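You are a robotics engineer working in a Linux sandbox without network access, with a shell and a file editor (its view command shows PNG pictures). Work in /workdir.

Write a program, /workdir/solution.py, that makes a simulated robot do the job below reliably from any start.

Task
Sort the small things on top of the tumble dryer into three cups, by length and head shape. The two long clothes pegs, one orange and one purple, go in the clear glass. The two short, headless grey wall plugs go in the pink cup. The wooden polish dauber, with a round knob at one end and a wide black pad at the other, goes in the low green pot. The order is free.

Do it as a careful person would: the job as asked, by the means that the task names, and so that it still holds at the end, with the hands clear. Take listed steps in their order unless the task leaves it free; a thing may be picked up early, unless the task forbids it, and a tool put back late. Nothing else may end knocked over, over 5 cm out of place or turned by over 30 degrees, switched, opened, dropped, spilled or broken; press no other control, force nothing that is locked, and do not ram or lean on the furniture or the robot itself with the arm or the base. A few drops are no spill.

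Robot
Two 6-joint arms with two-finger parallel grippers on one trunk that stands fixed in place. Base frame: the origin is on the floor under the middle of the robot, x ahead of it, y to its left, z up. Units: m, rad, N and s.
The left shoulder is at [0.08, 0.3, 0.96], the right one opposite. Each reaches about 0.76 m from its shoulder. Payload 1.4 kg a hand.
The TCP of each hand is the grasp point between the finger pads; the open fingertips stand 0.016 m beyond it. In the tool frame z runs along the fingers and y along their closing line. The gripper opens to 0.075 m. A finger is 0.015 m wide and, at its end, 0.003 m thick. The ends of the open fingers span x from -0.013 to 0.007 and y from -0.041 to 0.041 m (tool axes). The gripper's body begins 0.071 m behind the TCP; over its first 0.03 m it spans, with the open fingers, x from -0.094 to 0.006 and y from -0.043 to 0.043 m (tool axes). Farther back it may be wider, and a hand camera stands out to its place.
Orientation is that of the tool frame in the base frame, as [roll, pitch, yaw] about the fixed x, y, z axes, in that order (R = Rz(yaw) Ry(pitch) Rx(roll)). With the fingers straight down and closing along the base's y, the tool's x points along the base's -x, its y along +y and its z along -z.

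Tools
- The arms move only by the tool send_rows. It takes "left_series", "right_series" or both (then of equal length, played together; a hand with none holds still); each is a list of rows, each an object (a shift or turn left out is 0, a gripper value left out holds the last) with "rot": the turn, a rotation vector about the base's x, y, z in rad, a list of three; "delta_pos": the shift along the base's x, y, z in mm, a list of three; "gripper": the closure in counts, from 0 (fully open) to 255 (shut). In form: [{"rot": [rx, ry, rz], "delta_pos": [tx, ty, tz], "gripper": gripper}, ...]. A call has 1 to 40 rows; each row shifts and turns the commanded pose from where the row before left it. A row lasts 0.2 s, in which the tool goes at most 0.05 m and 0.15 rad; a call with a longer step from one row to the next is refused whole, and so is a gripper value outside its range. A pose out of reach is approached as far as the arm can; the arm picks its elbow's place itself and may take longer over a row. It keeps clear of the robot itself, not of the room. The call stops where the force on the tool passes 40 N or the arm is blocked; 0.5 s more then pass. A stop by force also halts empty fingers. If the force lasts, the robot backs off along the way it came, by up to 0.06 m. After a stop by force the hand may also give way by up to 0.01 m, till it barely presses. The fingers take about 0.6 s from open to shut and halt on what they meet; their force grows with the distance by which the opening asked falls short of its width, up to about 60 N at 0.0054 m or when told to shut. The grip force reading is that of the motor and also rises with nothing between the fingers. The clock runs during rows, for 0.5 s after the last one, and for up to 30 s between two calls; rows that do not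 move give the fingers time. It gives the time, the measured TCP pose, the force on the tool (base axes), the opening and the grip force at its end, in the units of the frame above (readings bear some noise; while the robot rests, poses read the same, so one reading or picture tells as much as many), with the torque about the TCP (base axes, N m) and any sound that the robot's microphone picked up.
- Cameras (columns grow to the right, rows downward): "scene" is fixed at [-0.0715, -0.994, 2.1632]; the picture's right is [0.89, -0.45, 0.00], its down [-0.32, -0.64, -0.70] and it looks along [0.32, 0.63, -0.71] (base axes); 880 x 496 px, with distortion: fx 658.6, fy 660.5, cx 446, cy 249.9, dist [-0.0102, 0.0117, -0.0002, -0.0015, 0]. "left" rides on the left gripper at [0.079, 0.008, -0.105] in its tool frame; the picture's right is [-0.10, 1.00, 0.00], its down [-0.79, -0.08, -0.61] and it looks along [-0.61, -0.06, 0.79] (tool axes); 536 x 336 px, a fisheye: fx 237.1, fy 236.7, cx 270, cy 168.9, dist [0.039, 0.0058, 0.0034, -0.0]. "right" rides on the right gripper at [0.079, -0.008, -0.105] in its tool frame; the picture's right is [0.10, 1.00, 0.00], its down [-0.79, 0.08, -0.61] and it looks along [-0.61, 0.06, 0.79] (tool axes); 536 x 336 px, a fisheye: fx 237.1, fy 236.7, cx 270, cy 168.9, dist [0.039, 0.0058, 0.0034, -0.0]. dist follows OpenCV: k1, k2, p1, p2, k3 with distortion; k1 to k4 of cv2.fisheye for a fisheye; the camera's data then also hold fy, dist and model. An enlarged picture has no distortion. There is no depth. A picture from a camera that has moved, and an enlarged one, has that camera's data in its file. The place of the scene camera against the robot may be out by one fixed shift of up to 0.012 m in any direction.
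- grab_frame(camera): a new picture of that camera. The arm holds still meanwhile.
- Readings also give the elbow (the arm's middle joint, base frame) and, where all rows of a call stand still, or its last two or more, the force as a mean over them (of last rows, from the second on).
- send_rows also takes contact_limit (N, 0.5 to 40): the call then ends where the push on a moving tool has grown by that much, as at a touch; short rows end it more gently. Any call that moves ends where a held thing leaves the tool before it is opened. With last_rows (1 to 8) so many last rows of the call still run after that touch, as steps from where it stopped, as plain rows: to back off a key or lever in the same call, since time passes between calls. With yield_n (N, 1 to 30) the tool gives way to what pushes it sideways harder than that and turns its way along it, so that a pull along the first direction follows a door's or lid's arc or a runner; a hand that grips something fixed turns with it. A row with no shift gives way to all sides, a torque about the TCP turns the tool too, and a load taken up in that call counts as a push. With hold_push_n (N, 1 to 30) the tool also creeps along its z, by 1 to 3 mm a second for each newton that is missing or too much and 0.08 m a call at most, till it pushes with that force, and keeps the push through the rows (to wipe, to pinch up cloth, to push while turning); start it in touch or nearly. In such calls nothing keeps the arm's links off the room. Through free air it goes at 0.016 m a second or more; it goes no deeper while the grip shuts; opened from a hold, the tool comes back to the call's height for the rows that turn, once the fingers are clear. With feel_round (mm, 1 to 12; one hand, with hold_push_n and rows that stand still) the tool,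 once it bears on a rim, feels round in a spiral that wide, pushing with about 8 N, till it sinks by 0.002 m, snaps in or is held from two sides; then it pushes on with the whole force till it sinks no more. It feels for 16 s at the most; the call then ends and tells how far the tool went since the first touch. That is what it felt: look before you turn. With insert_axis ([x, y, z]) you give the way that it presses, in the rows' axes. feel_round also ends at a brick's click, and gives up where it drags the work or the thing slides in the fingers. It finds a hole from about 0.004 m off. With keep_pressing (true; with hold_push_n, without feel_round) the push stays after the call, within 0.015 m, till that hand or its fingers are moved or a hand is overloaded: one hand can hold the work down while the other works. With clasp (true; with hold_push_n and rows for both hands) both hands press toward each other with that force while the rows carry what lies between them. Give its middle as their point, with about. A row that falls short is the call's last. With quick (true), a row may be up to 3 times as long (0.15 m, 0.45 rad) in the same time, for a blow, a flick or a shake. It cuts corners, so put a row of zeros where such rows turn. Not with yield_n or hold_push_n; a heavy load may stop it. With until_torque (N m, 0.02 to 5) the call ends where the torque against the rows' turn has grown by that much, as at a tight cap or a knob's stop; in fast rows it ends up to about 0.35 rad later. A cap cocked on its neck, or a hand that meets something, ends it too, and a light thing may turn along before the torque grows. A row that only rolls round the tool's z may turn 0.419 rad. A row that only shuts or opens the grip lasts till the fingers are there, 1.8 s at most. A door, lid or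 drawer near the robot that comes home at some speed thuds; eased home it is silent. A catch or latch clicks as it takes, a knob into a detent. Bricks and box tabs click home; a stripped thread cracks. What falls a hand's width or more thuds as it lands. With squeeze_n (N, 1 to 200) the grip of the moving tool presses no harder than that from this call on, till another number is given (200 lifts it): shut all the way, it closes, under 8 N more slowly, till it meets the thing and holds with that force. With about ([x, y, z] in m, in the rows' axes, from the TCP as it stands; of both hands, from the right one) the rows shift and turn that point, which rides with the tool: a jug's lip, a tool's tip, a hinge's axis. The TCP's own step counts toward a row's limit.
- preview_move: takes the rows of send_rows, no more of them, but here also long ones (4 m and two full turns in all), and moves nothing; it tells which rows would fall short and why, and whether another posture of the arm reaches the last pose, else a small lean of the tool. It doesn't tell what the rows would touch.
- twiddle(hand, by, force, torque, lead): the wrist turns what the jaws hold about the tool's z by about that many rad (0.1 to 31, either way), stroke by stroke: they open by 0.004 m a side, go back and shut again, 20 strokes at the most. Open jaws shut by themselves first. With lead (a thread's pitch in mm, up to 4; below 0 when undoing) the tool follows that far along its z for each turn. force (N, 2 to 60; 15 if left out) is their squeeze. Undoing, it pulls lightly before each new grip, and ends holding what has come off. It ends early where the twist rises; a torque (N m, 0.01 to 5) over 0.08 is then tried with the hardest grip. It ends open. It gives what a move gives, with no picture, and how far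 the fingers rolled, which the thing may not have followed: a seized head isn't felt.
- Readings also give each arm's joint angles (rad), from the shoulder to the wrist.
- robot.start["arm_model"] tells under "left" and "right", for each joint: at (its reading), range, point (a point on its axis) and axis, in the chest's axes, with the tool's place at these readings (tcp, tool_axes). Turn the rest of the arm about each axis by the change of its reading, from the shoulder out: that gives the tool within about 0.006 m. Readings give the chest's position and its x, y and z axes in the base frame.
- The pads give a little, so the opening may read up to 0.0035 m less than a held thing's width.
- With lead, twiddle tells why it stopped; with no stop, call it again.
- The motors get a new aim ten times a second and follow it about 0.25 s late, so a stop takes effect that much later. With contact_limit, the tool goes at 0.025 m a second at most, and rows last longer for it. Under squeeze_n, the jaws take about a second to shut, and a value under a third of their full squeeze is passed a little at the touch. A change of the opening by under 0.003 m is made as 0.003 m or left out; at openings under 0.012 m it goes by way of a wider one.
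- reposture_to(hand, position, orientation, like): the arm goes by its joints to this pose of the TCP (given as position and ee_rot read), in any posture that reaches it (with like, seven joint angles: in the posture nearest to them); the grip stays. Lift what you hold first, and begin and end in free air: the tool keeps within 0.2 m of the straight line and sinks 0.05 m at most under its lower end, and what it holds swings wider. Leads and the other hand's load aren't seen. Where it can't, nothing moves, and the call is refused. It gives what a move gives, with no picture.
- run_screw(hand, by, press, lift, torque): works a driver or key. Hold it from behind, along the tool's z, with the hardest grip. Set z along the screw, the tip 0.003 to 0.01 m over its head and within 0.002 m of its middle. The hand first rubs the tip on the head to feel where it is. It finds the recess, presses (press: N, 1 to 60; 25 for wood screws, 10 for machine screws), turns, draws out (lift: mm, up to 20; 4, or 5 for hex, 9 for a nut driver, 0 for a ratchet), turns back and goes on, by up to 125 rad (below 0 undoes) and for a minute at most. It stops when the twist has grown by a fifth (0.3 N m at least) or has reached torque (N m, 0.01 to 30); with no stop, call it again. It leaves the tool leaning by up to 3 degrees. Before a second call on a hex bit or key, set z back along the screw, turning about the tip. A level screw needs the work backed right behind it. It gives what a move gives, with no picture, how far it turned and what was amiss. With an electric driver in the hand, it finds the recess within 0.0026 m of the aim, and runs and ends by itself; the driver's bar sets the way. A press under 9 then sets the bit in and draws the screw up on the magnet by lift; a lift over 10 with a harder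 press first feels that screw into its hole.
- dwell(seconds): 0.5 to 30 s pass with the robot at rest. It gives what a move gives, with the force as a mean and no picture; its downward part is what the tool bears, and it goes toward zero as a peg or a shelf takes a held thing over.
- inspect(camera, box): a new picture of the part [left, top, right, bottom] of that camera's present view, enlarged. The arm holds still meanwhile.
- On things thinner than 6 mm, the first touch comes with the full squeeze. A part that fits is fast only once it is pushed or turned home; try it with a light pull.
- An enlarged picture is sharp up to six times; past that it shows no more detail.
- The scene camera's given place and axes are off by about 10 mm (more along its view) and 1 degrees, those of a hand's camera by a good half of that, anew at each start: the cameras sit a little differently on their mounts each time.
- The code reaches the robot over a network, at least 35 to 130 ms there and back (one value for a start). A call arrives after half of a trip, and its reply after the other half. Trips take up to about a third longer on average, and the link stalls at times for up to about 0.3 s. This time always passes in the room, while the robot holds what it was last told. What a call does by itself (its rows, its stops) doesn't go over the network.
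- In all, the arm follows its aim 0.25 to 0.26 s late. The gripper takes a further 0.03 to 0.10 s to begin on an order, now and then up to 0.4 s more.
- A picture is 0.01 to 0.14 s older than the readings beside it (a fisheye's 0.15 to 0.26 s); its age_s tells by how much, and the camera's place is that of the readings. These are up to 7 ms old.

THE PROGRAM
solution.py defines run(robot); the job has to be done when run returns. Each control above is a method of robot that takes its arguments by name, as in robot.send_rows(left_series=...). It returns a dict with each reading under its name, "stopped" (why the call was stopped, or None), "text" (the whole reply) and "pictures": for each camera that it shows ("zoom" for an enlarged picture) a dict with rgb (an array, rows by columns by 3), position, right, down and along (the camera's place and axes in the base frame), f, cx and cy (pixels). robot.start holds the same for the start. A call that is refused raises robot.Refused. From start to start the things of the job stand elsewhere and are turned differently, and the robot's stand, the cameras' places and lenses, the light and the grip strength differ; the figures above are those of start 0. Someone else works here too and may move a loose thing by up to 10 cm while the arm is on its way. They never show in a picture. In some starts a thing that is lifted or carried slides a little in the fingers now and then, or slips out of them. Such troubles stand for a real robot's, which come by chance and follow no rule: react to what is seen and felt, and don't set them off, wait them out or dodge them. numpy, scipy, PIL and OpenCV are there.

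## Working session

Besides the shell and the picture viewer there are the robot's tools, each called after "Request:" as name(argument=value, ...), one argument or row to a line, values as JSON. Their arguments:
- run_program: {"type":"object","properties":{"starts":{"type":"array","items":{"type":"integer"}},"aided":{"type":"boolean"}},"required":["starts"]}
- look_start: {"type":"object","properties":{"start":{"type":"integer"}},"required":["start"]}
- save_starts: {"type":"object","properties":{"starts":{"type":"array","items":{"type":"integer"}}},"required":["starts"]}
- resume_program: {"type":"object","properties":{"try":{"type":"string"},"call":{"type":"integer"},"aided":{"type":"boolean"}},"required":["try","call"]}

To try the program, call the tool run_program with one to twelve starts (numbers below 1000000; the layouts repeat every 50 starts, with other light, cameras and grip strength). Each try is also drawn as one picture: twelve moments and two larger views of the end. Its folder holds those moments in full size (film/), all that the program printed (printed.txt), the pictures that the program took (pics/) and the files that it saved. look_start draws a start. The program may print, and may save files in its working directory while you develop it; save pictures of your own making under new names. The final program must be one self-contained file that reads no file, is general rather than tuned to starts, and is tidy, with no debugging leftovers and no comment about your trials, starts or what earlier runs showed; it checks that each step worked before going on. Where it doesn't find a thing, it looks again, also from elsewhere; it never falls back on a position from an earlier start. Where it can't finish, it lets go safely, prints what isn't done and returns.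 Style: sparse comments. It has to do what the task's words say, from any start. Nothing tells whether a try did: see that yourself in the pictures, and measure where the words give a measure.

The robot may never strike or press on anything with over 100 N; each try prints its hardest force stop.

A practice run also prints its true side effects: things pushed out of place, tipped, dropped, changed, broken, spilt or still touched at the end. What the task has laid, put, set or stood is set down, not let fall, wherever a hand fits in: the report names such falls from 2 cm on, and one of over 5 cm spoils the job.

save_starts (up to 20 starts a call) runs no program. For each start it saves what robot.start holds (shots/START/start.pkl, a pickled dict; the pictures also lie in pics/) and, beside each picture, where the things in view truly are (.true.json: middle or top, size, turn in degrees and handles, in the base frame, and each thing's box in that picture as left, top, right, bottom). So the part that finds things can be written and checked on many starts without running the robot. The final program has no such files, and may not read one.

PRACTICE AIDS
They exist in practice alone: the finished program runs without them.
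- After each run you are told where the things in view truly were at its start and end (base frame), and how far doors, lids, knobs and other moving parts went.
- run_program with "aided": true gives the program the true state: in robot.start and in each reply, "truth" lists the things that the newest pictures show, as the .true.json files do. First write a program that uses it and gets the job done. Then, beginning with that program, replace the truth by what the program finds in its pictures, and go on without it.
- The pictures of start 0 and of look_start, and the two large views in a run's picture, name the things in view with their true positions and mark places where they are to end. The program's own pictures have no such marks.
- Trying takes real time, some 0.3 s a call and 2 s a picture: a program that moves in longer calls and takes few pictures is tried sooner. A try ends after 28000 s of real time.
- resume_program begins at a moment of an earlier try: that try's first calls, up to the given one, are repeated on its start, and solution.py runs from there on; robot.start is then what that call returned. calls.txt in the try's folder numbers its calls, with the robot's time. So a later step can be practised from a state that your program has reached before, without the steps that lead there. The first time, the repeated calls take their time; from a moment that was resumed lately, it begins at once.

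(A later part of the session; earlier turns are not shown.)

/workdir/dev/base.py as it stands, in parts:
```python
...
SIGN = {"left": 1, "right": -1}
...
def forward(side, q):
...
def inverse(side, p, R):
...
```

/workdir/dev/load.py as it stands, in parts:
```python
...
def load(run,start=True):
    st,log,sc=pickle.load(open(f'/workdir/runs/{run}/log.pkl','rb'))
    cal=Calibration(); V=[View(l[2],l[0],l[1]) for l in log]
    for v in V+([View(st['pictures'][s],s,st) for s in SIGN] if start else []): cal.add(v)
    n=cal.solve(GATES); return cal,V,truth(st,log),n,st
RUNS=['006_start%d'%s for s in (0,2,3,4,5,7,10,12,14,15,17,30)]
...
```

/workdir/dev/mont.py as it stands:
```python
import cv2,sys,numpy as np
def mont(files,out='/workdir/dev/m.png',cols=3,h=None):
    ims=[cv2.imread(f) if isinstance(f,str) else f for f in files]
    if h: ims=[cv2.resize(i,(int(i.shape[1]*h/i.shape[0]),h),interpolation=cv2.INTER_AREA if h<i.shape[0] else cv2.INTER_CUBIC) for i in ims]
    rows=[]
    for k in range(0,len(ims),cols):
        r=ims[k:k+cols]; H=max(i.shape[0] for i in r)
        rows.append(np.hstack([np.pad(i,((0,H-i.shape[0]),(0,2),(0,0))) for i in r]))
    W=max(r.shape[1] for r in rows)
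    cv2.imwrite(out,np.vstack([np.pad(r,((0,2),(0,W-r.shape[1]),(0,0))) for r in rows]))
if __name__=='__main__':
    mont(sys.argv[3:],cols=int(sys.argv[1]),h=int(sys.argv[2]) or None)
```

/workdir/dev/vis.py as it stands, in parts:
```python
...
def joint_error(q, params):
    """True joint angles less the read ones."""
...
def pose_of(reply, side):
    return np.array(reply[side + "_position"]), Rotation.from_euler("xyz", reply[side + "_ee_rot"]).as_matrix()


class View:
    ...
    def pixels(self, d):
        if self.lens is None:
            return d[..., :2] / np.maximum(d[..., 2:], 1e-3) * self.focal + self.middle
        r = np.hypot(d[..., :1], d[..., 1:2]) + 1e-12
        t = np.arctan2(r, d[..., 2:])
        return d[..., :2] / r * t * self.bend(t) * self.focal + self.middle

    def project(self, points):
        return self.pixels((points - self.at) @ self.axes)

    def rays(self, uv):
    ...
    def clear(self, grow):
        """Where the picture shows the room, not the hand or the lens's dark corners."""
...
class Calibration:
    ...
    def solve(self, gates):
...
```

```bash
cd /workdir/dev; cat vis.py; cat load.py; cat chk.py; cat collect.py
```

```text
from base import *
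from scipy import sparse

# Per arm: six joint offsets, six sags, the camera's shift and turn on its mount.
ARM_SPREAD = np.r_[np.radians([0.6, 0.5, 0.6, 2.5, 2.5, 2.0, 0.01, 0.5, 0.5, 1.5, 1.5, 0.01]),
                   [0.005] * 3, np.radians([0.4] * 3)]
VIEW_SPREAD = np.r_[[0.0005] * 3, np.radians([0.1] * 3)]


def spin(v):
    return Rotation.from_rotvec(v).as_matrix()


def joint_error(q, params):
    """True joint angles less the read ones."""
    yaw, a, b, c, s, roll = np.moveaxis(q, -1, 0)
    tilt = np.pi - a - b - c
    hand = 0.2 * np.sin(tilt)
    fore = hand + FORE * np.sin(a + b - KINK)
    zero = 0 * yaw
    load = np.stack([zero, fore + UPPER * np.sin(a), fore, hand, 0.05 * np.tanh(8 * s * np.cos(tilt)) + 0.1 * s * np.cos(tilt), zero], -1)
    return params[..., :6] + params[..., 6:12] * load


def pose_of(reply, side):
    return np.array(reply[side + "_position"]), Rotation.from_euler("xyz", reply[side + "_ee_rot"]).as_matrix()


class View:
    """A hand camera's picture, with the place of the camera as calibrated."""

    def __init__(self, picture, side, reply):
        self.side, self.rgb = side, np.ascontiguousarray(picture["rgb"])
        self.focal = np.array([picture["f"], picture.get("fy", picture["f"])])
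        self.middle = np.array([picture["cx"], picture["cy"]])
        self.lens = picture["dist"] if picture.get("model") == "fisheye" else None
        p, R = pose_of(reply, side)
        self.q, self.width = inverse(side, p, R), reply[side + "_width"]
        u, _, v = np.linalg.svd(np.array([picture["right"], picture["down"], picture["along"]]).T)
        self.mount = R.T @ (picture["position"] - p), R.T @ u @ v
        self.slack = p - forward(side, self.q)[0]
        self.own = np.zeros(6)

    def camera(self, params):
        p, R = forward(self.side, self.q + joint_error(self.q, params))
        at = p + self.slack + np.einsum("...ij,...j->...i", R, self.mount[0] + params[..., 12:15])
        return at + self.own[:3], spin(self.own[3:]) @ R @ spin(params[..., 15:18]) @ self.mount[1]

    def place(self, params):
        self.at, self.axes = self.camera(params)
        self.in_tool = self.mount[0] + params[12:15], spin(params[15:18]) @ self.mount[1]

    def bend(self, t):
        return 1 + t * t * np.polyval(self.lens[::-1], t * t)

    def pixels(self, d):
        if self.lens is None:
            return d[..., :2] / np.maximum(d[..., 2:], 1e-3) * self.focal + self.middle
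        r = np.hypot(d[..., :1], d[..., 1:2]) + 1e-12
        t = np.arctan2(r, d[..., 2:])
        return d[..., :2] / r * t * self.bend(t) * self.focal + self.middle

    def project(self, points):
        return self.pixels((points - self.at) @ self.axes)

    def rays(self, uv):
        xy = (uv - self.middle) / self.focal
        if self.lens is None:
            return unit(np.c_[xy, np.ones(len(xy))])
        r = np.hypot(xy[:, :1], xy[:, 1:]) + 1e-12
        t = r
        for _ in range(10):
            t = r / self.bend(t)
        return np.c_[xy / r * np.sin(t), np.cos(t)]

    def on_level(self, uv, z):
        d = self.rays(uv) @ self.axes.T
        return self.at + d * (z - self.at[2]) / np.minimum(d[:, 2:], -1e-3)

    def clear(self, grow):
        """Where the picture shows the room, not the hand or the lens's dark corners."""
        mask = np.ones(self.rgb.shape[:2], np.uint8)
        for piece in hand_pieces(self.width):
            uv = self.pixels((piece - self.in_tool[0]) @ self.in_tool[1])
            cv2.fillConvexPoly(mask, cv2.convexHull(np.clip(uv, -4000, 4000).round().astype(np.int32)), 0)
        if self.lens is not None:
            v, u = np.indices(mask.shape)
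            mask[np.hypot(u - self.middle[0], v - self.middle[1]) > 0.49 * mask.shape[1]] = 0
        size = 2 * int(grow * self.focal[0]) + 1
        return cv2.erode(mask, cv2.getStructuringElement(cv2.MORPH_ELLIPSE, (size, size)))


def skew_of(at_a, a, at_b, b):
    """The angle by which two lines of sight miss each other."""
    na, nb = np.cross(at_b - at_a, a), np.cross(at_b - at_a, b)
    return np.sum(na * b, 1) / np.sqrt(np.sum(na * na + nb * nb, 1) + 1e-12)


class Calibration:
    """Finds the arms' joint errors and camera mounts from what their pictures have in common."""

    def __init__(self):
        self.params = {side: np.zeros(len(ARM_SPREAD)) for side in SIGN}
        self.views, self.pairs = [], []
        self.sift = cv2.SIFT_create(contrastThreshold=0.012, enable_precise_upscale=True)

    def add(self, view):
        view.place(self.params[view.side])
        keys, marks = self.sift.detectAndCompute(cv2.cvtColor(view.rgb, cv2.COLOR_RGB2GRAY), view.clear(0.05))
        if len(keys) < 20:
            return
        view.keys = view.rays(np.array([k.pt for k in keys]))
        view.marks = np.sqrt(marks / marks.sum(1, keepdims=True))
        for k, other in enumerate(self.views):
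            if np.linalg.norm(view.at - other.at) > 0.02:
                like = view.marks @ other.marks.T
                best, top = like.argmax(1), np.partition(like, -2, axis=1)[:, -2:]
                good = (1 - top[:, 1] < 0.6 * (1 - top[:, 0])) & (like.argmax(0)[best] == np.arange(len(best)))
                self.pairs.append(np.c_[np.tile([len(self.views), k], (good.sum(), 1)), view.keys[good], other.keys[best[good]]][:200])
        self.views.append(view)

    def solve(self, gates):
        pairs, n, m = np.vstack(self.pairs), len(self.views), len(ARM_SPREAD)
        i, j = pairs[:, :2].astype(int).T
        spread = np.r_[ARM_SPREAD, ARM_SPREAD, np.tile(VIEW_SPREAD, n)]
        x = np.concatenate([self.params[side] for side in SIGN] + [v.own for v in self.views])
        for gate in gates:
            chain = np.zeros((n, 6, len(x)))
            for k, v in enumerate(self.views):
                at, axes = v.camera(self.params[v.side] + 1e-5 * np.eye(m))
                w = axes @ v.axes.T
                first = m * list(SIGN).index(v.side)
                chain[k, :, first:first + m] = np.c_[at - v.at, w[:, 2, 1], w[:, 0, 2], w[:, 1, 0]].T * 1e5
                chain[k, :, 2 * m + 6 * k:2 * m + 6 * k + 6] = np.eye(6)
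            chain = chain.reshape(6 * n, -1)
            at, axes = np.array([v.at for v in self.views]), np.array([v.axes for v in self.views])
            a, b = np.einsum("nij,nj->ni", axes[i], pairs[:, 2:5]), np.einsum("nij,nj->ni", axes[j], pairs[:, 5:8])
            miss = skew_of(at[i], a, at[j], b)
            steps = 1e-6 * np.eye(3)
            shift = np.array([skew_of(at[i] + e, a, at[j], b) - miss for e in steps]).T
            turn_a = np.array([skew_of(at[i], a + np.cross(e, a), at[j], b) - miss for e in steps]).T
            turn_b = np.array([skew_of(at[i], a, at[j], b + np.cross(e, b)) - miss for e in steps]).T
            weight = 1 / (1 + (miss / gate) ** 2) / (1.5 * gate)
            slope = np.c_[shift, turn_a, -shift, turn_b] * 1e6 * weight[:, None]
            columns = np.c_[6 * i[:, None] + np.arange(6), 6 * j[:, None] + np.arange(6)]
            J = sparse.csr_matrix((slope.ravel(), columns.ravel(), 12 * np.arange(len(miss) + 1)), (len(miss), 6 * n))
            x = x - np.linalg.solve(chain.T @ (J.T @ J) @ chain + np.diag(spread ** -2.0),
                                    chain.T @ (J.T @ (miss * weight)) + x / spread ** 2)
            self.params = dict(zip(SIGN, x[:2 * m].reshape(2, m)))
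            for v, own in zip(self.views, x[2 * m:].reshape(n, 6)):
                v.own = own
                v.place(self.params[v.side])
        return int(np.sum(np.abs(miss) < 0.003))
import sys,pickle,glob; sys.path.insert(0,'/workdir/dev')
from vis import *
from mont import mont
np.set_printoptions(precision=2,suppress=True,linewidth=180)
GATES=[.06,.06,.03,.03,.015,.015,.008,.004,.004]+[.002]*5
def truth(st,log):
    T={}
    for th in [st['truth']]+[l[3] for l in log]:
        for t in th or []:
            p=t.get('centre',t.get('top')); n={'dose cup':'pink dosing cup','travel pot':'green travel pot'}.get(t['name'],t['name'])
            if 'jaw' in n: T.setdefault(n,[t]); continue
            if not any(np.hypot(p[0]-o['xy'][0],p[1]-o['xy'][1])<.012 for o in T.get(n,[])): t['xy']=np.array(p[:2]); T.setdefault(n,[]).append(t)
    return T
def load(run,start=True):
    st,log,sc=pickle.load(open(f'/workdir/runs/{run}/log.pkl','rb'))
    cal=Calibration(); V=[View(l[2],l[0],l[1]) for l in log]
    for v in V+([View(st['pictures'][s],s,st) for s in SIGN] if start else []): cal.add(v)
    n=cal.solve(GATES); return cal,V,truth(st,log),n,st
RUNS=['006_start%d'%s for s in (0,2,3,4,5,7,10,12,14,15,17,30)]
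if __name__=='__main__':
    for run in RUNS:
        cal,V,T,n,st=load(run); own=np.array([v.own for v in cal.views])
        print(run,n,sum(map(len,cal.pairs)),'own',own[:,:3].std()*1000,np.degrees(own[:,3:].std()))
        for t in cal.params.values(): print('   ',np.degrees(t[:6]),np.degrees(t[7:11]),t[12:15]*1000,np.degrees(t[15:]))
        if run in('006_start3',):
            X,Y=np.meshgrid(np.arange(.85,.3,-.0015),np.arange(.33,-.36,-.0015),indexing='ij'); out=[]
            for v in V[:10]:
                uv=v.project(np.stack([X,Y,0*X+.854],-1)).astype(np.float32); im=cv2.remap(v.rgb[:,:,::-1]*v.clear(.01)[...,None],uv[...,0],uv[...,1],cv2.INTER_CUBIC)
                for n,ts in T.items():
                    for t in ts:
                        if 'xy' in t: cv2.circle(im,(int(round((.33-t['xy'][1])/.0015)),int(round((.85-t['xy'][0])/.0015))),1,(0,0,255),-1)
                out.append(im)
            mont(out[:4]+out[5:9],cols=4)
from load import *
def purple(v):
    h=cv2.cvtColor(v.rgb,cv2.COLOR_RGB2HSV); m=((h[...,0]>122)&(h[...,0]<150)&(h[...,1]>80)&(h[...,2]>30)).astype(np.uint8)
    n,l,s,c=cv2.connectedComponentsWithStats(m)
    if n<2: return
    k=1+s[1:,4].argmax()
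    if s[k,4]<60 or not v.clear(.02)[l==k].all(): return
    return c[k]
for run in RUNS:
    cal,V,T,n,st=load(run); t=T['purple clothes peg'][0]; a=np.radians(t['yaw']); c=t['xy']+.0045*np.array([np.sin(a),-np.cos(a)])
    out=[]
    for s in SIGN:
        L=[(v,purple(v)) for v in cal.views if v.side==s]; L=[(v,u) for v,u in L if u is not None]
        if len(L)<2: out.append(None); continue
        A=np.zeros((3,3)); b=np.zeros(3)
        for v,u in L:
            d=v.axes@v.rays(u[None])[0]; M=np.eye(3)-np.outer(d,d); A+=M; b+=M@v.at
        out.append(((np.linalg.solve(A,b)-np.r_[c,.856])*1000).round(1))
    print(run,out,'j4',[round(np.degrees(p[3]),1) for p in cal.params.values()],'j5',[round(np.degrees(p[4]),1) for p in cal.params.values()],'j6',[round(np.degrees(p[5]),1) for p in cal.params.values()])
import sys, pickle, time
sys.path.insert(0,'/workdir/dev')
from base import *
SURVEY=np.array([[-0.25,0.19,1.41,1.35,-0.35,-0.1],[-0.09,0.53,1.21,0.78,-0.43,-0.62],[0.11,0.38,1.48,0.97,-0.58,-1.68],[-0.51,0.6,1.11,1.21,0.55,1.87],[-0.74,0.43,1.32,0.86,-0.23,1.83]])
PARK=np.array([.75,-.05,1.6,1.2,0,0])
def mir(s,q): return q*[SIGN[s],1,1,1,SIGN[s],SIGN[s]]
def pose(r,s): return np.array(r[s+'_position']),Rotation.from_euler('xyz',r[s+'_ee_rot']).as_matrix()
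def rows(s,cmd,q1):
    q0=inverse(s,*cmd); p,R=forward(s,np.linspace(q0,q1,20))
    n=int(max(np.linalg.norm(np.diff(p,axis=0),axis=1).max()*19/.04,Rotation.from_matrix(R[1:]@R[:-1].transpose(0,2,1)).magnitude().max()*19/.14))+1
    p,R=forward(s,np.linspace(q0,q1,n+1)); p[0],R[0]=cmd
    return [{'delta_pos':(1000*a).tolist(),'rot':b.tolist()} for a,b in zip(np.diff(p,axis=0),Rotation.from_matrix(R[1:]@R[:-1].transpose(0,2,1)).as_rotvec())],(p[-1],R[-1])
def run(robot):
    r=robot.start; cmd={s:pose(r,s) for s in SIGN}; log=[]; t0=time.time()
    def go(**qs):
        nonlocal r
        ser={}
        for s,q in qs.items(): ser[s+'_series'],cmd[s]=rows(s,cmd[s],q)
        n=max(map(len,ser.values()))+1
        for v in ser.values(): v+=[{} for _ in range(n-len(v))]; v[0]['gripper']=255
        for k in range(0,n,40): r=robot.send_rows(**{a:b[k:k+40] for a,b in ser.items()})
        bad=[k for k in r if 'reach' in k]
        if bad or r['stopped']: print(bad,r['stopped'])
    def lift(s):
        p,R=cmd[s]; q=inverse(s,p,R); return inverse(s,p+[0,0,.13],aim(q[0],.25,q[4],q[5]))
    r0=r
    for s in SIGN:
        p,R=cmd[s]; ser,cmd[s]=rows(s,cmd[s],inverse(s,p+[0,0,.06],R)); r=robot.send_rows(**{s+'_series':ser})
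    def lift(s):
        p,R=cmd[s]; q=inverse(s,p,R); return inverse(s,p+[0,0,.07],aim(q[0],.25,q[4],q[5]))
    go(left=lift('left'),right=lift('right'))
    for s,o in (('left','right'),('right','left')):
        for k,q in enumerate(SURVEY):
            go(**({s:mir(s,q),o:mir(o,PARK)} if k==0 and s=='left' else {s:mir(s,q)}))
            f=robot.grab_frame(camera=s)
            log.append((s,{k:v for k,v in r.items() if k not in('pictures','truth')},f['pictures'][s],f.get('truth')))
        if s=='left': go(left=PARK)
    f=robot.grab_frame(camera='scene')
    pickle.dump((robot.start,log,f['pictures']['scene']),open('log.pkl','wb'))
    print(round(time.time()-t0))
```

```bash
cd /workdir/dev; time python3 chk.py; python3 - <<'E'
import pickle
st,log,sc=pickle.load(open('/workdir/runs/006_start7/log.pkl','rb'))
print(st.keys()); print(st['arm_model']['left']); print(log[0][3][:3]); print(log[0][2].keys())
print({k:v for k,v in log[0][1].items()})
E
```

```text
006_start0 [array([-8. , -3.2, -2.3]), array([-6. , -1.3, -8.8])] j4 [np.float64(1.5), np.float64(2.1)] j5 [np.float64(1.2), np.float64(-0.4)] j6 [np.float64(-2.2), np.float64(-1.5)]
006_start2 [None, array([ 3.1, 10.4, -2.5])] j4 [np.float64(2.6), np.float64(-2.2)] j5 [np.float64(1.9), np.float64(0.7)] j6 [np.float64(5.7), np.float64(1.4)]
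006_start3 [array([-14.5,  -2.7,  -5.5]), array([-15.3,   4. ,  -4.6])] j4 [np.float64(3.6), np.float64(3.5)] j5 [np.float64(1.4), np.float64(1.6)] j6 [np.float64(0.4), np.float64(0.7)]
006_start4 [array([ 1.9, -0. , -4.3]), array([-2.9, -7.9,  8.2])] j4 [np.float64(0.5), np.float64(0.2)] j5 [np.float64(0.7), np.float64(-0.6)] j6 [np.float64(-3.7), np.float64(0.7)]
006_start5 [array([ 2.7,  1.2, -5. ]), array([-5.3, -4.6, -6.2])] j4 [np.float64(-0.9), np.float64(2.2)] j5 [np.float64(4.0), np.float64(-1.9)] j6 [np.float64(-1.6), np.float64(0.8)]
006_start7 [array([ -4.4, -25.1, -17.4]), array([24.4,  5.1,  2. ])] j4 [np.float64(4.2), np.float64(-4.2)] j5 [np.float64(0.4), np.float64(0.8)] j6 [np.float64(1.5), np.float64(1.8)]
006_start10 [array([ 2.5, -2.2, -2.4]), array([-2.7, -1.6,  1.1])] j4 [np.float64(-0.8), np.float64(-1.2)] j5 [np.float64(0.9), np.float64(-0.4)] j6 [np.float64(-1.1), np.float64(0.8)]
006_start12 [array([ 2.5, -3.9, -9.9]), array([-1.1, -2.9, -8.7])] j4 [np.float64(-1.5), np.float64(0.7)] j5 [np.float64(1.3), np.float64(-1.9)] j6 [np.float64(-1.2), np.float64(0.4)]
006_start14 [array([-18.5,  -9. ,  -8.7]), array([-18. ,  -1.5,  -1.8])] j4 [np.float64(5.3), np.float64(3.9)] j5 [np.float64(1.7), np.float64(0.3)] j6 [np.float64(0.2), np.float64(-0.4)]
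006_start15 [array([-12.4,  -5.7,  -1.9]), array([-2.8, -9. , -0.3])] j4 [np.float64(3.4), np.float64(0.9)] j5 [np.float64(-0.2), np.float64(-1.4)] j6 [np.float64(4.3), np.float64(-0.1)]
006_start17 [array([  9.8,  -8.8, -10.8]), array([ 9.9, -1.7, -9.8])] j4 [np.float64(-2.5), np.float64(-2.1)] j5 [np.float64(-0.8), np.float64(0.3)] j6 [np.float64(2.1), np.float64(-0.7)]
006_start30 [array([-0.9, -9.6, -3.1]), array([-0.2, -9.9, -1.8])] j4 [np.float64(-0.8), np.float64(-0.5)] j5 [np.float64(-0.7), np.float64(-2.8)] j6 [np.float64(0.9), np.float64(-0.7)]
dict_keys(['stopped', 'text', 'clock', 'left_position', 'left_ee_rot', 'left_force', 'left_ft_torque', 'left_width', 'left_grasp_force', 'left_joint angles', 'left_elbow', 'right_position', 'right_ee_rot', 'right_force', 'right_ft_torque', 'right_width', 'right_grasp_force', 'right_joint angles', 'right_elbow', 'chest position', 'chest axes', 'truth', 'pictures', 'arm_model'])
{'at': [0.00506, 0.45902, 0.0, 1.61111, 1.06273, 1.56416, -0.00524], 'range': [[-2.58309, 3.01942], [-1.53589, 2.05949], [0.0, 0.0], [0.03491, 3.05433], [-1.53589, 1.53589], [0.03491, 3.10669], [-2.05949, 2.05949]], 'point': [[0.06, 0.3, -0.0409], [0.08, 0.2999, 0.0], [0.08, 0.2999, 0.0], [0.1969, 0.2993, 0.2367], [0.4408, 0.298, 0.172], [0.4809, 0.2979, 0.0984], [0.4417, 0.2978, 0.0627]], 'axis': [[0.0, 0.0, -1.0], [0.0051, 1.0, 0.0], [0.0, 0.0, 0.0], [0.0051, 1.0, 0.0], [0.0051, 1.0, 0.0], [1.0, -0.0051, 0.0088], [-0.0088, 0.0067, 0.9999]], 'slides': [False, False, False, False, False, False, False], 'tcp': [0.3989, 0.2974, -0.0686], 'tool_axes': [[-0.9999, 0.0104, -0.0088], [0.0104, 0.9999, -0.0067], [0.0088, -0.0067, -0.9999]]}
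[{'name': 'grey wall plug', 'centre': [0.435, 0.236, 0.854], 'size': [0.008, 0.036, 0.008], 'yaw': 4.0, 'tilt': 0, 'foot_top_z': [0.85, 0.858]}, {'name': 'dose cup', 'top': [0.609, 0.206, 0.854], 'size': [0.038, 0.038], 'yaw': -115.0}, {'name': 'grey wall plug', 'centre': [0.513, 0.281, 0.854], 'size': [0.008, 0.036, 0.008], 'yaw': 103.0, 'tilt': 0, 'foot_top_z': [0.85, 0.858]}]
dict_keys(['position', 'right', 'down', 'along', 'f', 'cx', 'cy', 'fy', 'dist', 'model', 'age_s', 'rgb'])
{'stopped': None, 'text': "clock: 5.2\nleft_position: [0.3559, 0.1637, 1.036]\nleft_ee_rot: [-2.784, 0.157, 2.985]\nleft_force: [2.1, 0.3, 0.4]\nleft_ft_torque: [0.03, -0.05, 0.01]\nleft_width: 0.0\nleft_grasp_force: 38.6\nleft_joint angles: [0.246, 0.202, 0.0, 1.405, 1.344, 1.227, 0.094]\nleft_elbow: [0.131, 0.282, 1.2192]\nright_position: [0.2809, -0.5072, 1.0482]\nright_ee_rot: [-3.138, 0.384, 2.386]\nright_force: [2.6, -0.9, 1.4]\nright_ft_torque: [-0.01, 0.08, -0.09]\nright_width: 0.0\nright_grasp_force: 37.2\nright_joint angles: [-0.752, -0.04, 0.0, 1.595, 1.203, 1.576, 0.005]\nright_elbow: [0.0671, -0.3073, 1.2239]\nleft joints allow a turn about the tool's z of: [2.269, -1.92]\nright joints allow a turn about the tool's z of: [2.094, -2.094]\nchest position: [0.0, -0.0001, 0.9601]\nchest axes: [[1.0, 0.0, 0.0], [0.0, 1.0, 0.0], [0.0, 0.0, 1.0]]", 'clock': 5.2, 'left_position': [0.3559, 0.1637, 1.036], 'left_ee_rot': [-2.784, 0.157, 2.985], 'left_force': [2.1, 0.3, 0.4], 'left_ft_torque': [0.03, -0.05, 0.01], 'left_width': 0.0, 'left_grasp_force': 38.6, 'left_joint angles': [0.246, 0.202, 0.0, 1.405, 1.344, 1.227, 0.094], 'left_elbow': [0.131, 0.282, 1.2192], 'right_position': [0.2809, -0.5072, 1.0482], 'right_ee_rot': [-3.138, 0.384, 2.386], 'right_force': [2.6, -0.9, 1.4], 'right_ft_torque':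 [-0.01, 0.08, -0.09], 'right_width': 0.0, 'right_grasp_force': 37.2, 'right_joint angles': [-0.752, -0.04, 0.0, 1.595, 1.203, 1.576, 0.005], 'right_elbow': [0.0671, -0.3073, 1.2239], "left joints allow a turn about the tool's z of": [2.269, -1.92], "right joints allow a turn about the tool's z of": [2.094, -2.094], 'chest position': [0.0, -0.0001, 0.9601], 'chest axes': [[1.0, 0.0, 0.0], [0.0, 1.0, 0.0], [0.0, 0.0, 1.0]]}
real	0m10.529s
user	0m19.441s
sys	0m0.793s
```

```bash
cd /workdir/dev; python3 - <<'E'
import re
s=open('vis.py').read()
s=s.replace("""[0.005] * 3, np.radians([0.4] * 3)]""","""[0.005] * 3, np.radians([0.4] * 3), [0.02] * 3]""")
s=s.replace("at = p + self.slack + np","at = p + params[..., 18:21] + self.slack + np")
open('vis.py','w').write(s)
E
cat > chk2.py <<'E'
from load import *
def purple(v):
    h=cv2.cvtColor(v.rgb,cv2.COLOR_RGB2HSV); m=((h[...,0]>122)&(h[...,0]<150)&(h[...,1]>80)&(h[...,2]>30)).astype(np.uint8)
    n,l,s,c=cv2.connectedComponentsWithStats(m)
    if n<2: return
    k=1+s[1:,4].argmax()
    if s[k,4]<60 or not v.clear(.02)[l==k].all(): return
    return c[k]
for run in RUNS:
    cal,V,T,n,st=load(run); t=T['purple clothes peg'][0]; a=np.radians(t['yaw']); c=t['xy']+.0045*np.array([np.sin(a),-np.cos(a)])
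    L=[(v,purple(v)) for v in cal.views]; L=[(v,u) for v,u in L if u is not None]
    A=np.zeros((3,3)); b=np.zeros(3)
    for v,u in L:
        d=v.axes@v.rays(u[None])[0]; M=np.eye(3)-np.outer(d,d); A+=M; b+=M@v.at
    off=np.linalg.solve(A,b)-np.r_[c,.856]
    for s in SIGN:
        P=cal.params[s]; q=inverse(s,*pose_of(st,s)); d=forward(s,q+joint_error(q,P))[0]-forward(s,q)[0]
        print(run[4:],s[0],n,'base',(P[18:]-off)*1000,'-disp',-d*1000,'sum',(P[18:]-off+d)*1000,'off',np.degrees(P[:6]),'mount',P[12:15]*1000)
E
python3 chk2.py
```

```text
start0 l 531 base [3.7  3.94 7.34] -disp [ 6.73 -0.9   0.7 ] sum [-3.03  4.84  6.64] off [-0.18  0.18  0.1   1.38  1.28 -2.28] mount [-0.04  1.56  1.46]
start0 r 531 base [ 7.45 -1.12  4.09] -disp [ 9.16  0.99 -0.68] sum [-1.71 -2.11  4.77] off [ 0.17  0.02  0.06  2.04 -0.28 -1.47] mount [-0.39 -3.84  4.71]
start2 l 441 base [ 9.96 -1.99  2.77] -disp [12.16 -9.57 -1.36] sum [-2.2   7.58  4.13] off [0.08 0.14 0.01 2.84 1.67 5.67] mount [3.35 2.08 0.12]
start2 r 441 base [-7.   -9.19  6.64] -disp [-11.61  -2.73   2.59] sum [ 4.62 -6.46  4.06] off [ 0.    0.09 -0.2  -2.63  0.57  1.49] mount [-0.65 -2.03 -5.97]
start3 l 963 base [10.91 -3.57  3.58] -disp [15.69 -3.17 -0.36] sum [-4.78 -0.4   3.94] off [-0.19  0.24  0.17  3.38  1.38  0.38] mount [ 6.34 -4.84 -2.05]
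start3 r 963 base [16.37 -6.55  3.41] -disp [15.08 -5.99 -1.13] sum [ 1.28 -0.56  4.54] off [0.16 0.15 0.04 3.4  1.55 0.66] mount [0.08 2.04 1.01]
start4 l 825 base [0.23 8.28 5.97] -disp [2.56 1.7  0.93] sum [-2.33  6.58  5.04] off [-0.16  0.14 -0.14  0.64  0.68 -3.67] mount [ 2.72  6.62 -4.14]
start4 r 825 base [-2.96  7.35  7.65] -disp [-0.4   0.25  0.  ] sum [-2.56  7.1   7.65] off [ 0.17 -0.04 -0.15  0.02 -0.63  0.74] mount [ 1.26 -0.08 -9.03]
start5 l 547 base [-4.28 -7.89 -0.05] -disp [-1.93 -7.1  -0.38] sum [-2.35 -0.79  0.33] off [-0.62 -0.04 -0.01 -0.4   4.17 -1.73] mount [-5.54  3.55  1.38]
start5 r 547 base [ 6.4  -1.25  9.13] -disp [ 8.19  0.6  -0.06] sum [-1.79 -1.84  9.19] off [ 0.57  0.03  0.06  1.81 -1.9   0.82] mount [-1.39  4.93 -1.78]
start7 l 658 base [ 6.92 15.26  7.56] -disp [20.54 -2.42 -1.16] sum [-13.62  17.68   8.72] off [0.01 0.33 0.14 4.56 0.39 1.44] mount [-3.63  0.48 -5.43]
start7 r 658 base [-24.34  -3.47   7.79] -disp [-20.83  -4.32   2.84] sum [-3.51  0.85  4.95] off [ 0.13  0.06 -0.25 -4.71  0.69  1.84] mount [ 0.4   4.72 -2.54]
start10 l 632 base [-8.24 11.45 11.7 ] -disp [-4.74 -0.73  2.15] sum [-3.5  12.18  9.55] off [-0.19  0.15 -0.08 -1.14  0.93 -1.1 ] mount [ 6.14 -4.45  0.94]
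start10 r 632 base [-3.64 -1.54  7.46] -disp [-3.6  -0.64  3.2 ] sum [-0.03 -0.9   4.26] off [ 0.17  0.14  0.24 -1.27 -0.34  0.84] mount [-6.36 -0.54  5.96]
start12 l 880 base [-0.9   5.63 10.14] -disp [-4.54 -0.74  3.2 ] sum [3.64 6.37 6.94] off [-0.34  0.2   0.13 -1.37  1.27 -1.19] mount [-0.53 -0.25  1.48]
start12 r 880 base [-1.72  2.32 12.39] -disp [2.81 3.92 0.82] sum [-4.53 -1.59 11.56] off [ 0.34  0.1   0.07  0.43 -1.97  0.43] mount [ 5.18 -4.38 -0.73]
start14 l 987 base [17.6  -0.08  6.27] -disp [18.45 11.25  0.48] sum [ -0.85 -11.33   5.79] off [-0.24  0.46  0.21  4.64  1.62  0.21] mount [0.29 0.08 1.15]
start14 r 987 base [22.91  2.11 -5.52] -disp [21.33 -1.61 -1.74] sum [ 1.58  3.72 -3.78] off [ 0.21  0.2   0.23  4.67  0.21 -0.35] mount [-7.41  4.62 -1.47]
start15 l 411 base [20.48 10.72  2.84] -disp [17.99 -2.8  -1.47] sum [ 2.49 13.52  4.31] off [ 0.01  0.21  0.11  4.06 -0.2   4.38] mount [-3.63  5.71  0.36]
start15 r 411 base [ 1.13 10.75  6.99] -disp [2.62 2.89 0.4 ] sum [-1.49  7.85  6.6 ] off [ 0.08  0.17 -0.08  0.65 -1.12 -0.14] mount [ 2.97  3.63 -0.3 ]
start17 l 911 base [-14.26   8.96  13.11] -disp [-12.38   0.21   3.16] sum [-1.88  8.76  9.95] off [ 0.08  0.05 -0.08 -2.94 -0.74  2.04] mount [ 6.43 -2.12 -4.67]
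start17 r 911 base [-10.27  -0.35   9.97] -disp [-9.65  0.01  3.29] sum [-0.62 -0.36  6.68] off [-0.1   0.15 -0.07 -2.36  0.38 -0.73] mount [ 9.15 -0.46 -0.84]
start30 l 738 base [1.77 8.91 3.95] -disp [-3.82  3.03  3.42] sum [5.59 5.88 0.53] off [-0.29  0.28 -0.02 -1.09 -0.7   0.93] mount [ 2.65  0.3  -5.62]
start30 r 738 base [ 1.75 11.7  -1.22] -disp [-0.29  7.04  1.48] sum [ 2.04  4.66 -2.7 ] off [ 0.29  0.15  0.01 -0.19 -2.81 -0.74] mount [-5.03  2.   -2.23]
```

```bash
cd /workdir/dev; cat mont.py; python3 - <<'E'
import pickle,sys
sys.path.insert(0,'.')
from mont import mont
out=[]
for s,ks in ((0,(1,3,8)),(5,(0,2,7)),(10,(1,4,6)),(15,(3,5,9))):
    st,log,sc=pickle.load(open(f'/workdir/runs/006_start{s}/log.pkl','rb'))
    out+=[log[k][2]['rgb'][:,:,::-1] for k in ks]
mont(out,cols=3)
E
```

```text
import cv2,sys,numpy as np
def mont(files,out='/workdir/dev/m.png',cols=3,h=None):
    ims=[cv2.imread(f) if isinstance(f,str) else f for f in files]
    if h: ims=[cv2.resize(i,(int(i.shape[1]*h/i.shape[0]),h),interpolation=cv2.INTER_AREA if h<i.shape[0] else cv2.INTER_CUBIC) for i in ims]
    rows=[]
    for k in range(0,len(ims),cols):
        r=ims[k:k+cols]; H=max(i.shape[0] for i in r)
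        rows.append(np.hstack([np.pad(i,((0,H-i.shape[0]),(0,2),(0,0))) for i in r]))
    W=max(r.shape[1] for r in rows)
    cv2.imwrite(out,np.vstack([np.pad(r,((0,2),(0,W-r.shape[1]),(0,0))) for r in rows]))
if __name__=='__main__':
    mont(sys.argv[3:],cols=int(sys.argv[1]),h=int(sys.argv[2]) or None)
```

View /workdir/dev/m.png

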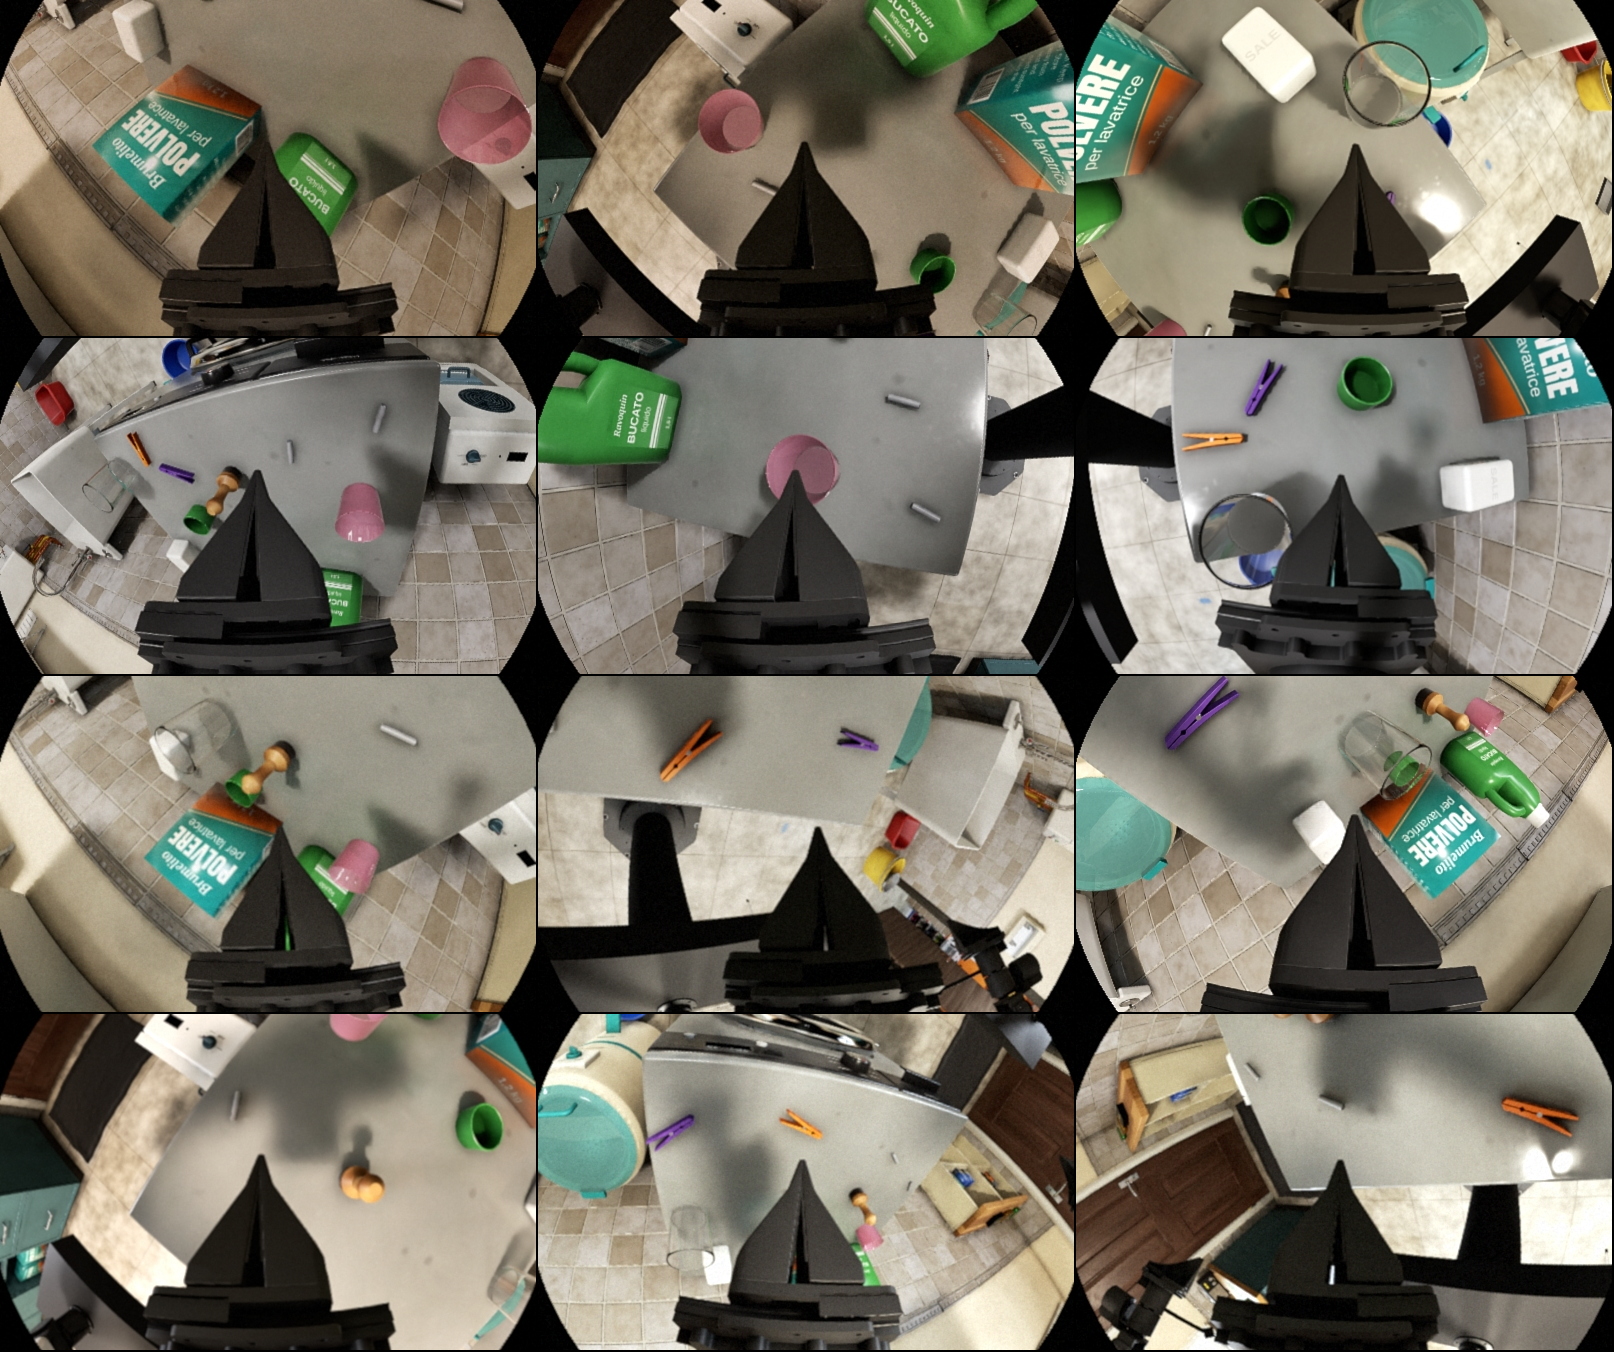

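```bash
cd /workdir/dev; python3 - <<'E'
s=open('vis.py').read()
s=s.replace("[0.02] * 3]","[0.003, 0.004, 0.005]]")
s=s.replace("""        p, R = forward(self.side, self.q + joint_error(self.q, params))
        at = p + params[..., 18:21] + self.slack + np""","""        p, R = forward(self.side, self.q + joint_error(self.q, params))
        at = p + base_error(self.side, params) + self.slack + np""")
s=s.replace('''def pose_of(''','''def base_error(side, params):
    """The joint errors turn the hand, but in the middle of the work space they hardly shift it."""
    return params[..., 18:21] + forward(side, HOME)[0] - forward(side, HOME + joint_error(HOME, params))[0]


def pose_of(''')
s=s.replace("VIEW_SPREAD =","HOME = np.array([0.0, 0.465, 1.627, 1.047, 0.0, 0.0])\nVIEW_SPREAD =")
open('vis.py','w').write(s)
E
python3 chk.py | cut -c1-80
cat > tip.py <<'E'
from load import *
out=[];E=[]
for run in RUNS:
    cal,V,T,n,st=load(run)
    for s in SIGN:
        L=[v for v in V if v.side==s]; g=np.sort([cv2.cvtColor(v.rgb,cv2.COLOR_RGB2GRAY) for v in L],0)[-2].astype(np.float32); v=L[0]
        uv=v.pixels((np.array([.0065,0,.015])-v.in_tool[0])@v.in_tool[1]); uv0=v.pixels((np.array([.0065,0,.015])-v.mount[0])@v.mount[1])
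        u0,v0=np.round(uv).astype(int); P=g[v0-25:v0+25,u0-25:u0+25]
        th=(np.median(P[:8])+np.median(P[-6:,22:28]))/2; m=P<th; n_,l=cv2.connectedComponents(m.astype(np.uint8)); m=l==l[-3,25]
        ys,xs=np.nonzero(m); top=ys.min(); x=xs[ys<top+4].mean()
        e=np.array([x+u0-25,top+v0-25]); E.append(np.r_[e-uv,e-uv0]); 
        im=cv2.resize(cv2.cvtColor(P.astype(np.uint8),cv2.COLOR_GRAY2BGR),None,fx=4,fy=4,interpolation=cv2.INTER_NEAREST); cv2.circle(im,tuple(((uv-[u0-25,v0-25]+.5)*4).astype(int).tolist()),2,(0,0,255),-1); out.append(im)
E=np.array(E); print(E,E.mean(0),E.std(0)); mont(out,cols=8)
E
python3 tip.py
```

```text
006_start0 [array([ 0.9, -1.1, -3. ]), array([ 3. ,  1.1, -9.1])] j4 [np.float64
006_start2 [None, array([-2. ,  3.9, -3.1])] j4 [np.float64(3.1), np.float64(-2.
006_start3 [array([ 1.5, -4.5, -6.9]), array([ 1.2,  0.4, -6.2])] j4 [np.float64
006_start4 [array([ 2.7,  0.5, -3.4]), array([-2.7, -8.8,  8.5])] j4 [np.float64
006_start5 [array([ 5.2,  0. , -6. ]), array([-0.7,  2.3, -6.4])] j4 [np.float64
006_start7 [array([  6.1, -19.6, -14.7]), array([ 7.5, -3.9,  2. ])] j4 [np.floa
006_start10 [array([-1.7, -2.5, -1.4]), array([-4.6, -0.7,  1.2])] j4 [np.float6
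006_start12 [array([-1.8, -4.3, -6.2]), array([ 0.2, -0.3, -7.3])] j4 [np.float6
006_start14 [array([  2. , -12.6,  -9. ]), array([ 2.6, -3.7, -3. ])] j4 [np.flo
006_start15 [array([-2.2, -3.6, -1.4]), array([ 1.4, -8.9, -4. ])] j4 [np.float6
006_start17 [array([ 1. , -6.3, -9. ]), array([ 0.8, -1.9, -8.2])] j4 [np.float6
006_start30 [array([-3.5, -5.9,  0.2]), array([-2.4, -4.4,  0.6])] j4 [np.float6
[[  0.88   0.9   -1.92  -0.4 ]
 [  2.21  -0.21   8.63   1.81]
 [  1.4   -1.45  -1.96  -0.73]
 [  3.06  -0.53   5.05  -5.9 ]
 [  1.46  -2.48   9.54   3.27]
 [  0.84  -0.59  -3.29  -0.84]
 [  2.46   0.64  -8.9   -0.51]
 [  0.12  -0.64  -1.18  -8.34]
 [ -3.74  -2.89 -12.86 -12.09]
 [  0.44  -0.55  -7.28  -5.31]
 [  1.09   2.03   0.45 -11.31]
 [  1.72  -1.68  -7.01  -4.77]
 [  1.7    1.15  11.3    8.21]
 [  4.89   0.9    8.16  -4.69]
 [ -0.2   -0.03   1.33   0.91]
 [ -0.18  -0.03   5.76   6.58]
 [  1.85  -2.16   1.34  -0.79]
 [  1.19   3.99  -3.61  -8.67]
 [  1.39   3.21  -8.02  -2.57]
 [  0.6    0.75  -6.26   2.89]
 [  1.84  -0.75   6.24   1.89]
 [  2.66   0.5    1.61  11.85]
 [  0.26   1.37  -0.5   -0.13]
 [ -0.08   8.31  -3.33   0.12]] [ 1.16  0.41 -0.28 -1.23] [1.53 2.31 6.31 5.69]
```

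View /workdir/dev/m.png

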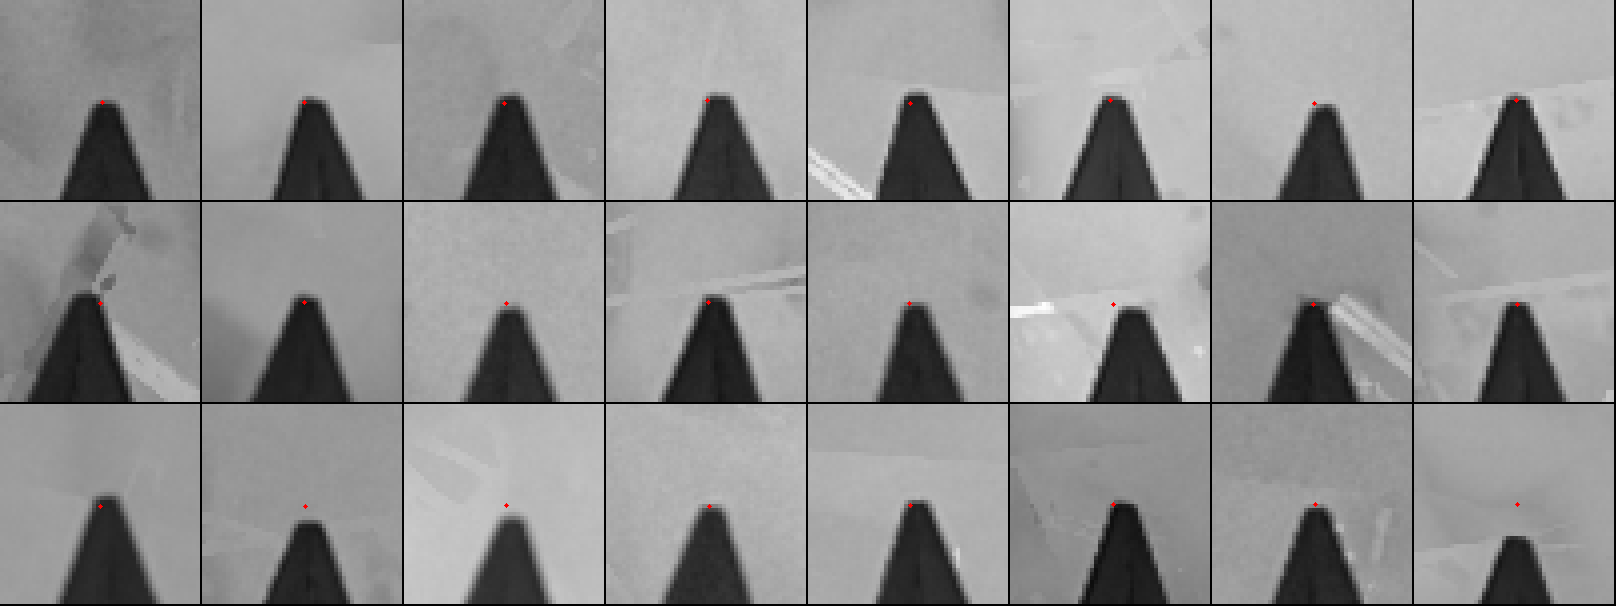

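```bash
cd /workdir/dev; cat > col.py <<'E'
from load import *
import matplotlib; matplotlib.use('Agg'); import matplotlib.pyplot as plt
fig,ax=plt.subplots(3,4,figsize=(18,11))
for run,a in zip(RUNS,ax.ravel()):
    cal,V,T,n,st=load(run)
    for v in V:
        P=box(np.arange(.42,.8,.01),np.arange(-.24,.25,.01),[TABLE]); uv=v.project(P).round().astype(int); ok=(uv>=0).all(1)&(uv<[536,336]).all(1); uv=uv[ok]; cl=v.clear(.02); uv=uv[cl[uv[:,1],uv[:,0]]>0]
        px=v.rgb[uv[:,1],uv[:,0]].astype(float)+1; wb=np.median(px/px.mean(1,keepdims=True),0); lev=np.median(px.mean(1))
        hsv=cv2.cvtColor((v.rgb/wb/lev).astype(np.float32),cv2.COLOR_RGB2HSV)
        for name,z,r,c in (('orange clothes peg',.856,.02,'r'),('polish dauber',.915,.012,'y'),('purple clothes peg',.856,.02,'b'),('pink dosing cup',.88,.02,'m'),('green travel pot',.868,.015,'g')):
            if name not in T: continue
            u=v.project(np.r_[T[name][0]['xy'],z]+r*np.random.uniform(-1,1,(60,3))*[1,1,0]).round().astype(int); u=u[(u>=0).all(1)&(u<[536,336]).all(1)]; u=u[cl[u[:,1],u[:,0]]>0]
            h=hsv[u[:,1],u[:,0]]; a.plot(h[:,0],h[:,1],c+'.',ms=2)
    a.set_title(run+str(wb.round(2))+str(int(lev))); a.grid()
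plt.tight_layout(); plt.savefig('m.png',dpi=85)
E
python3 col.py
```

```text
Traceback (most recent call last):
  File "/workdir/dev/col.py", line 2, in <module>
    import matplotlib; matplotlib.use('Agg'); import matplotlib.pyplot as plt
    ^^^^^^^^^^^^^^^^^
ModuleNotFoundError: No module named 'matplotlib'
```

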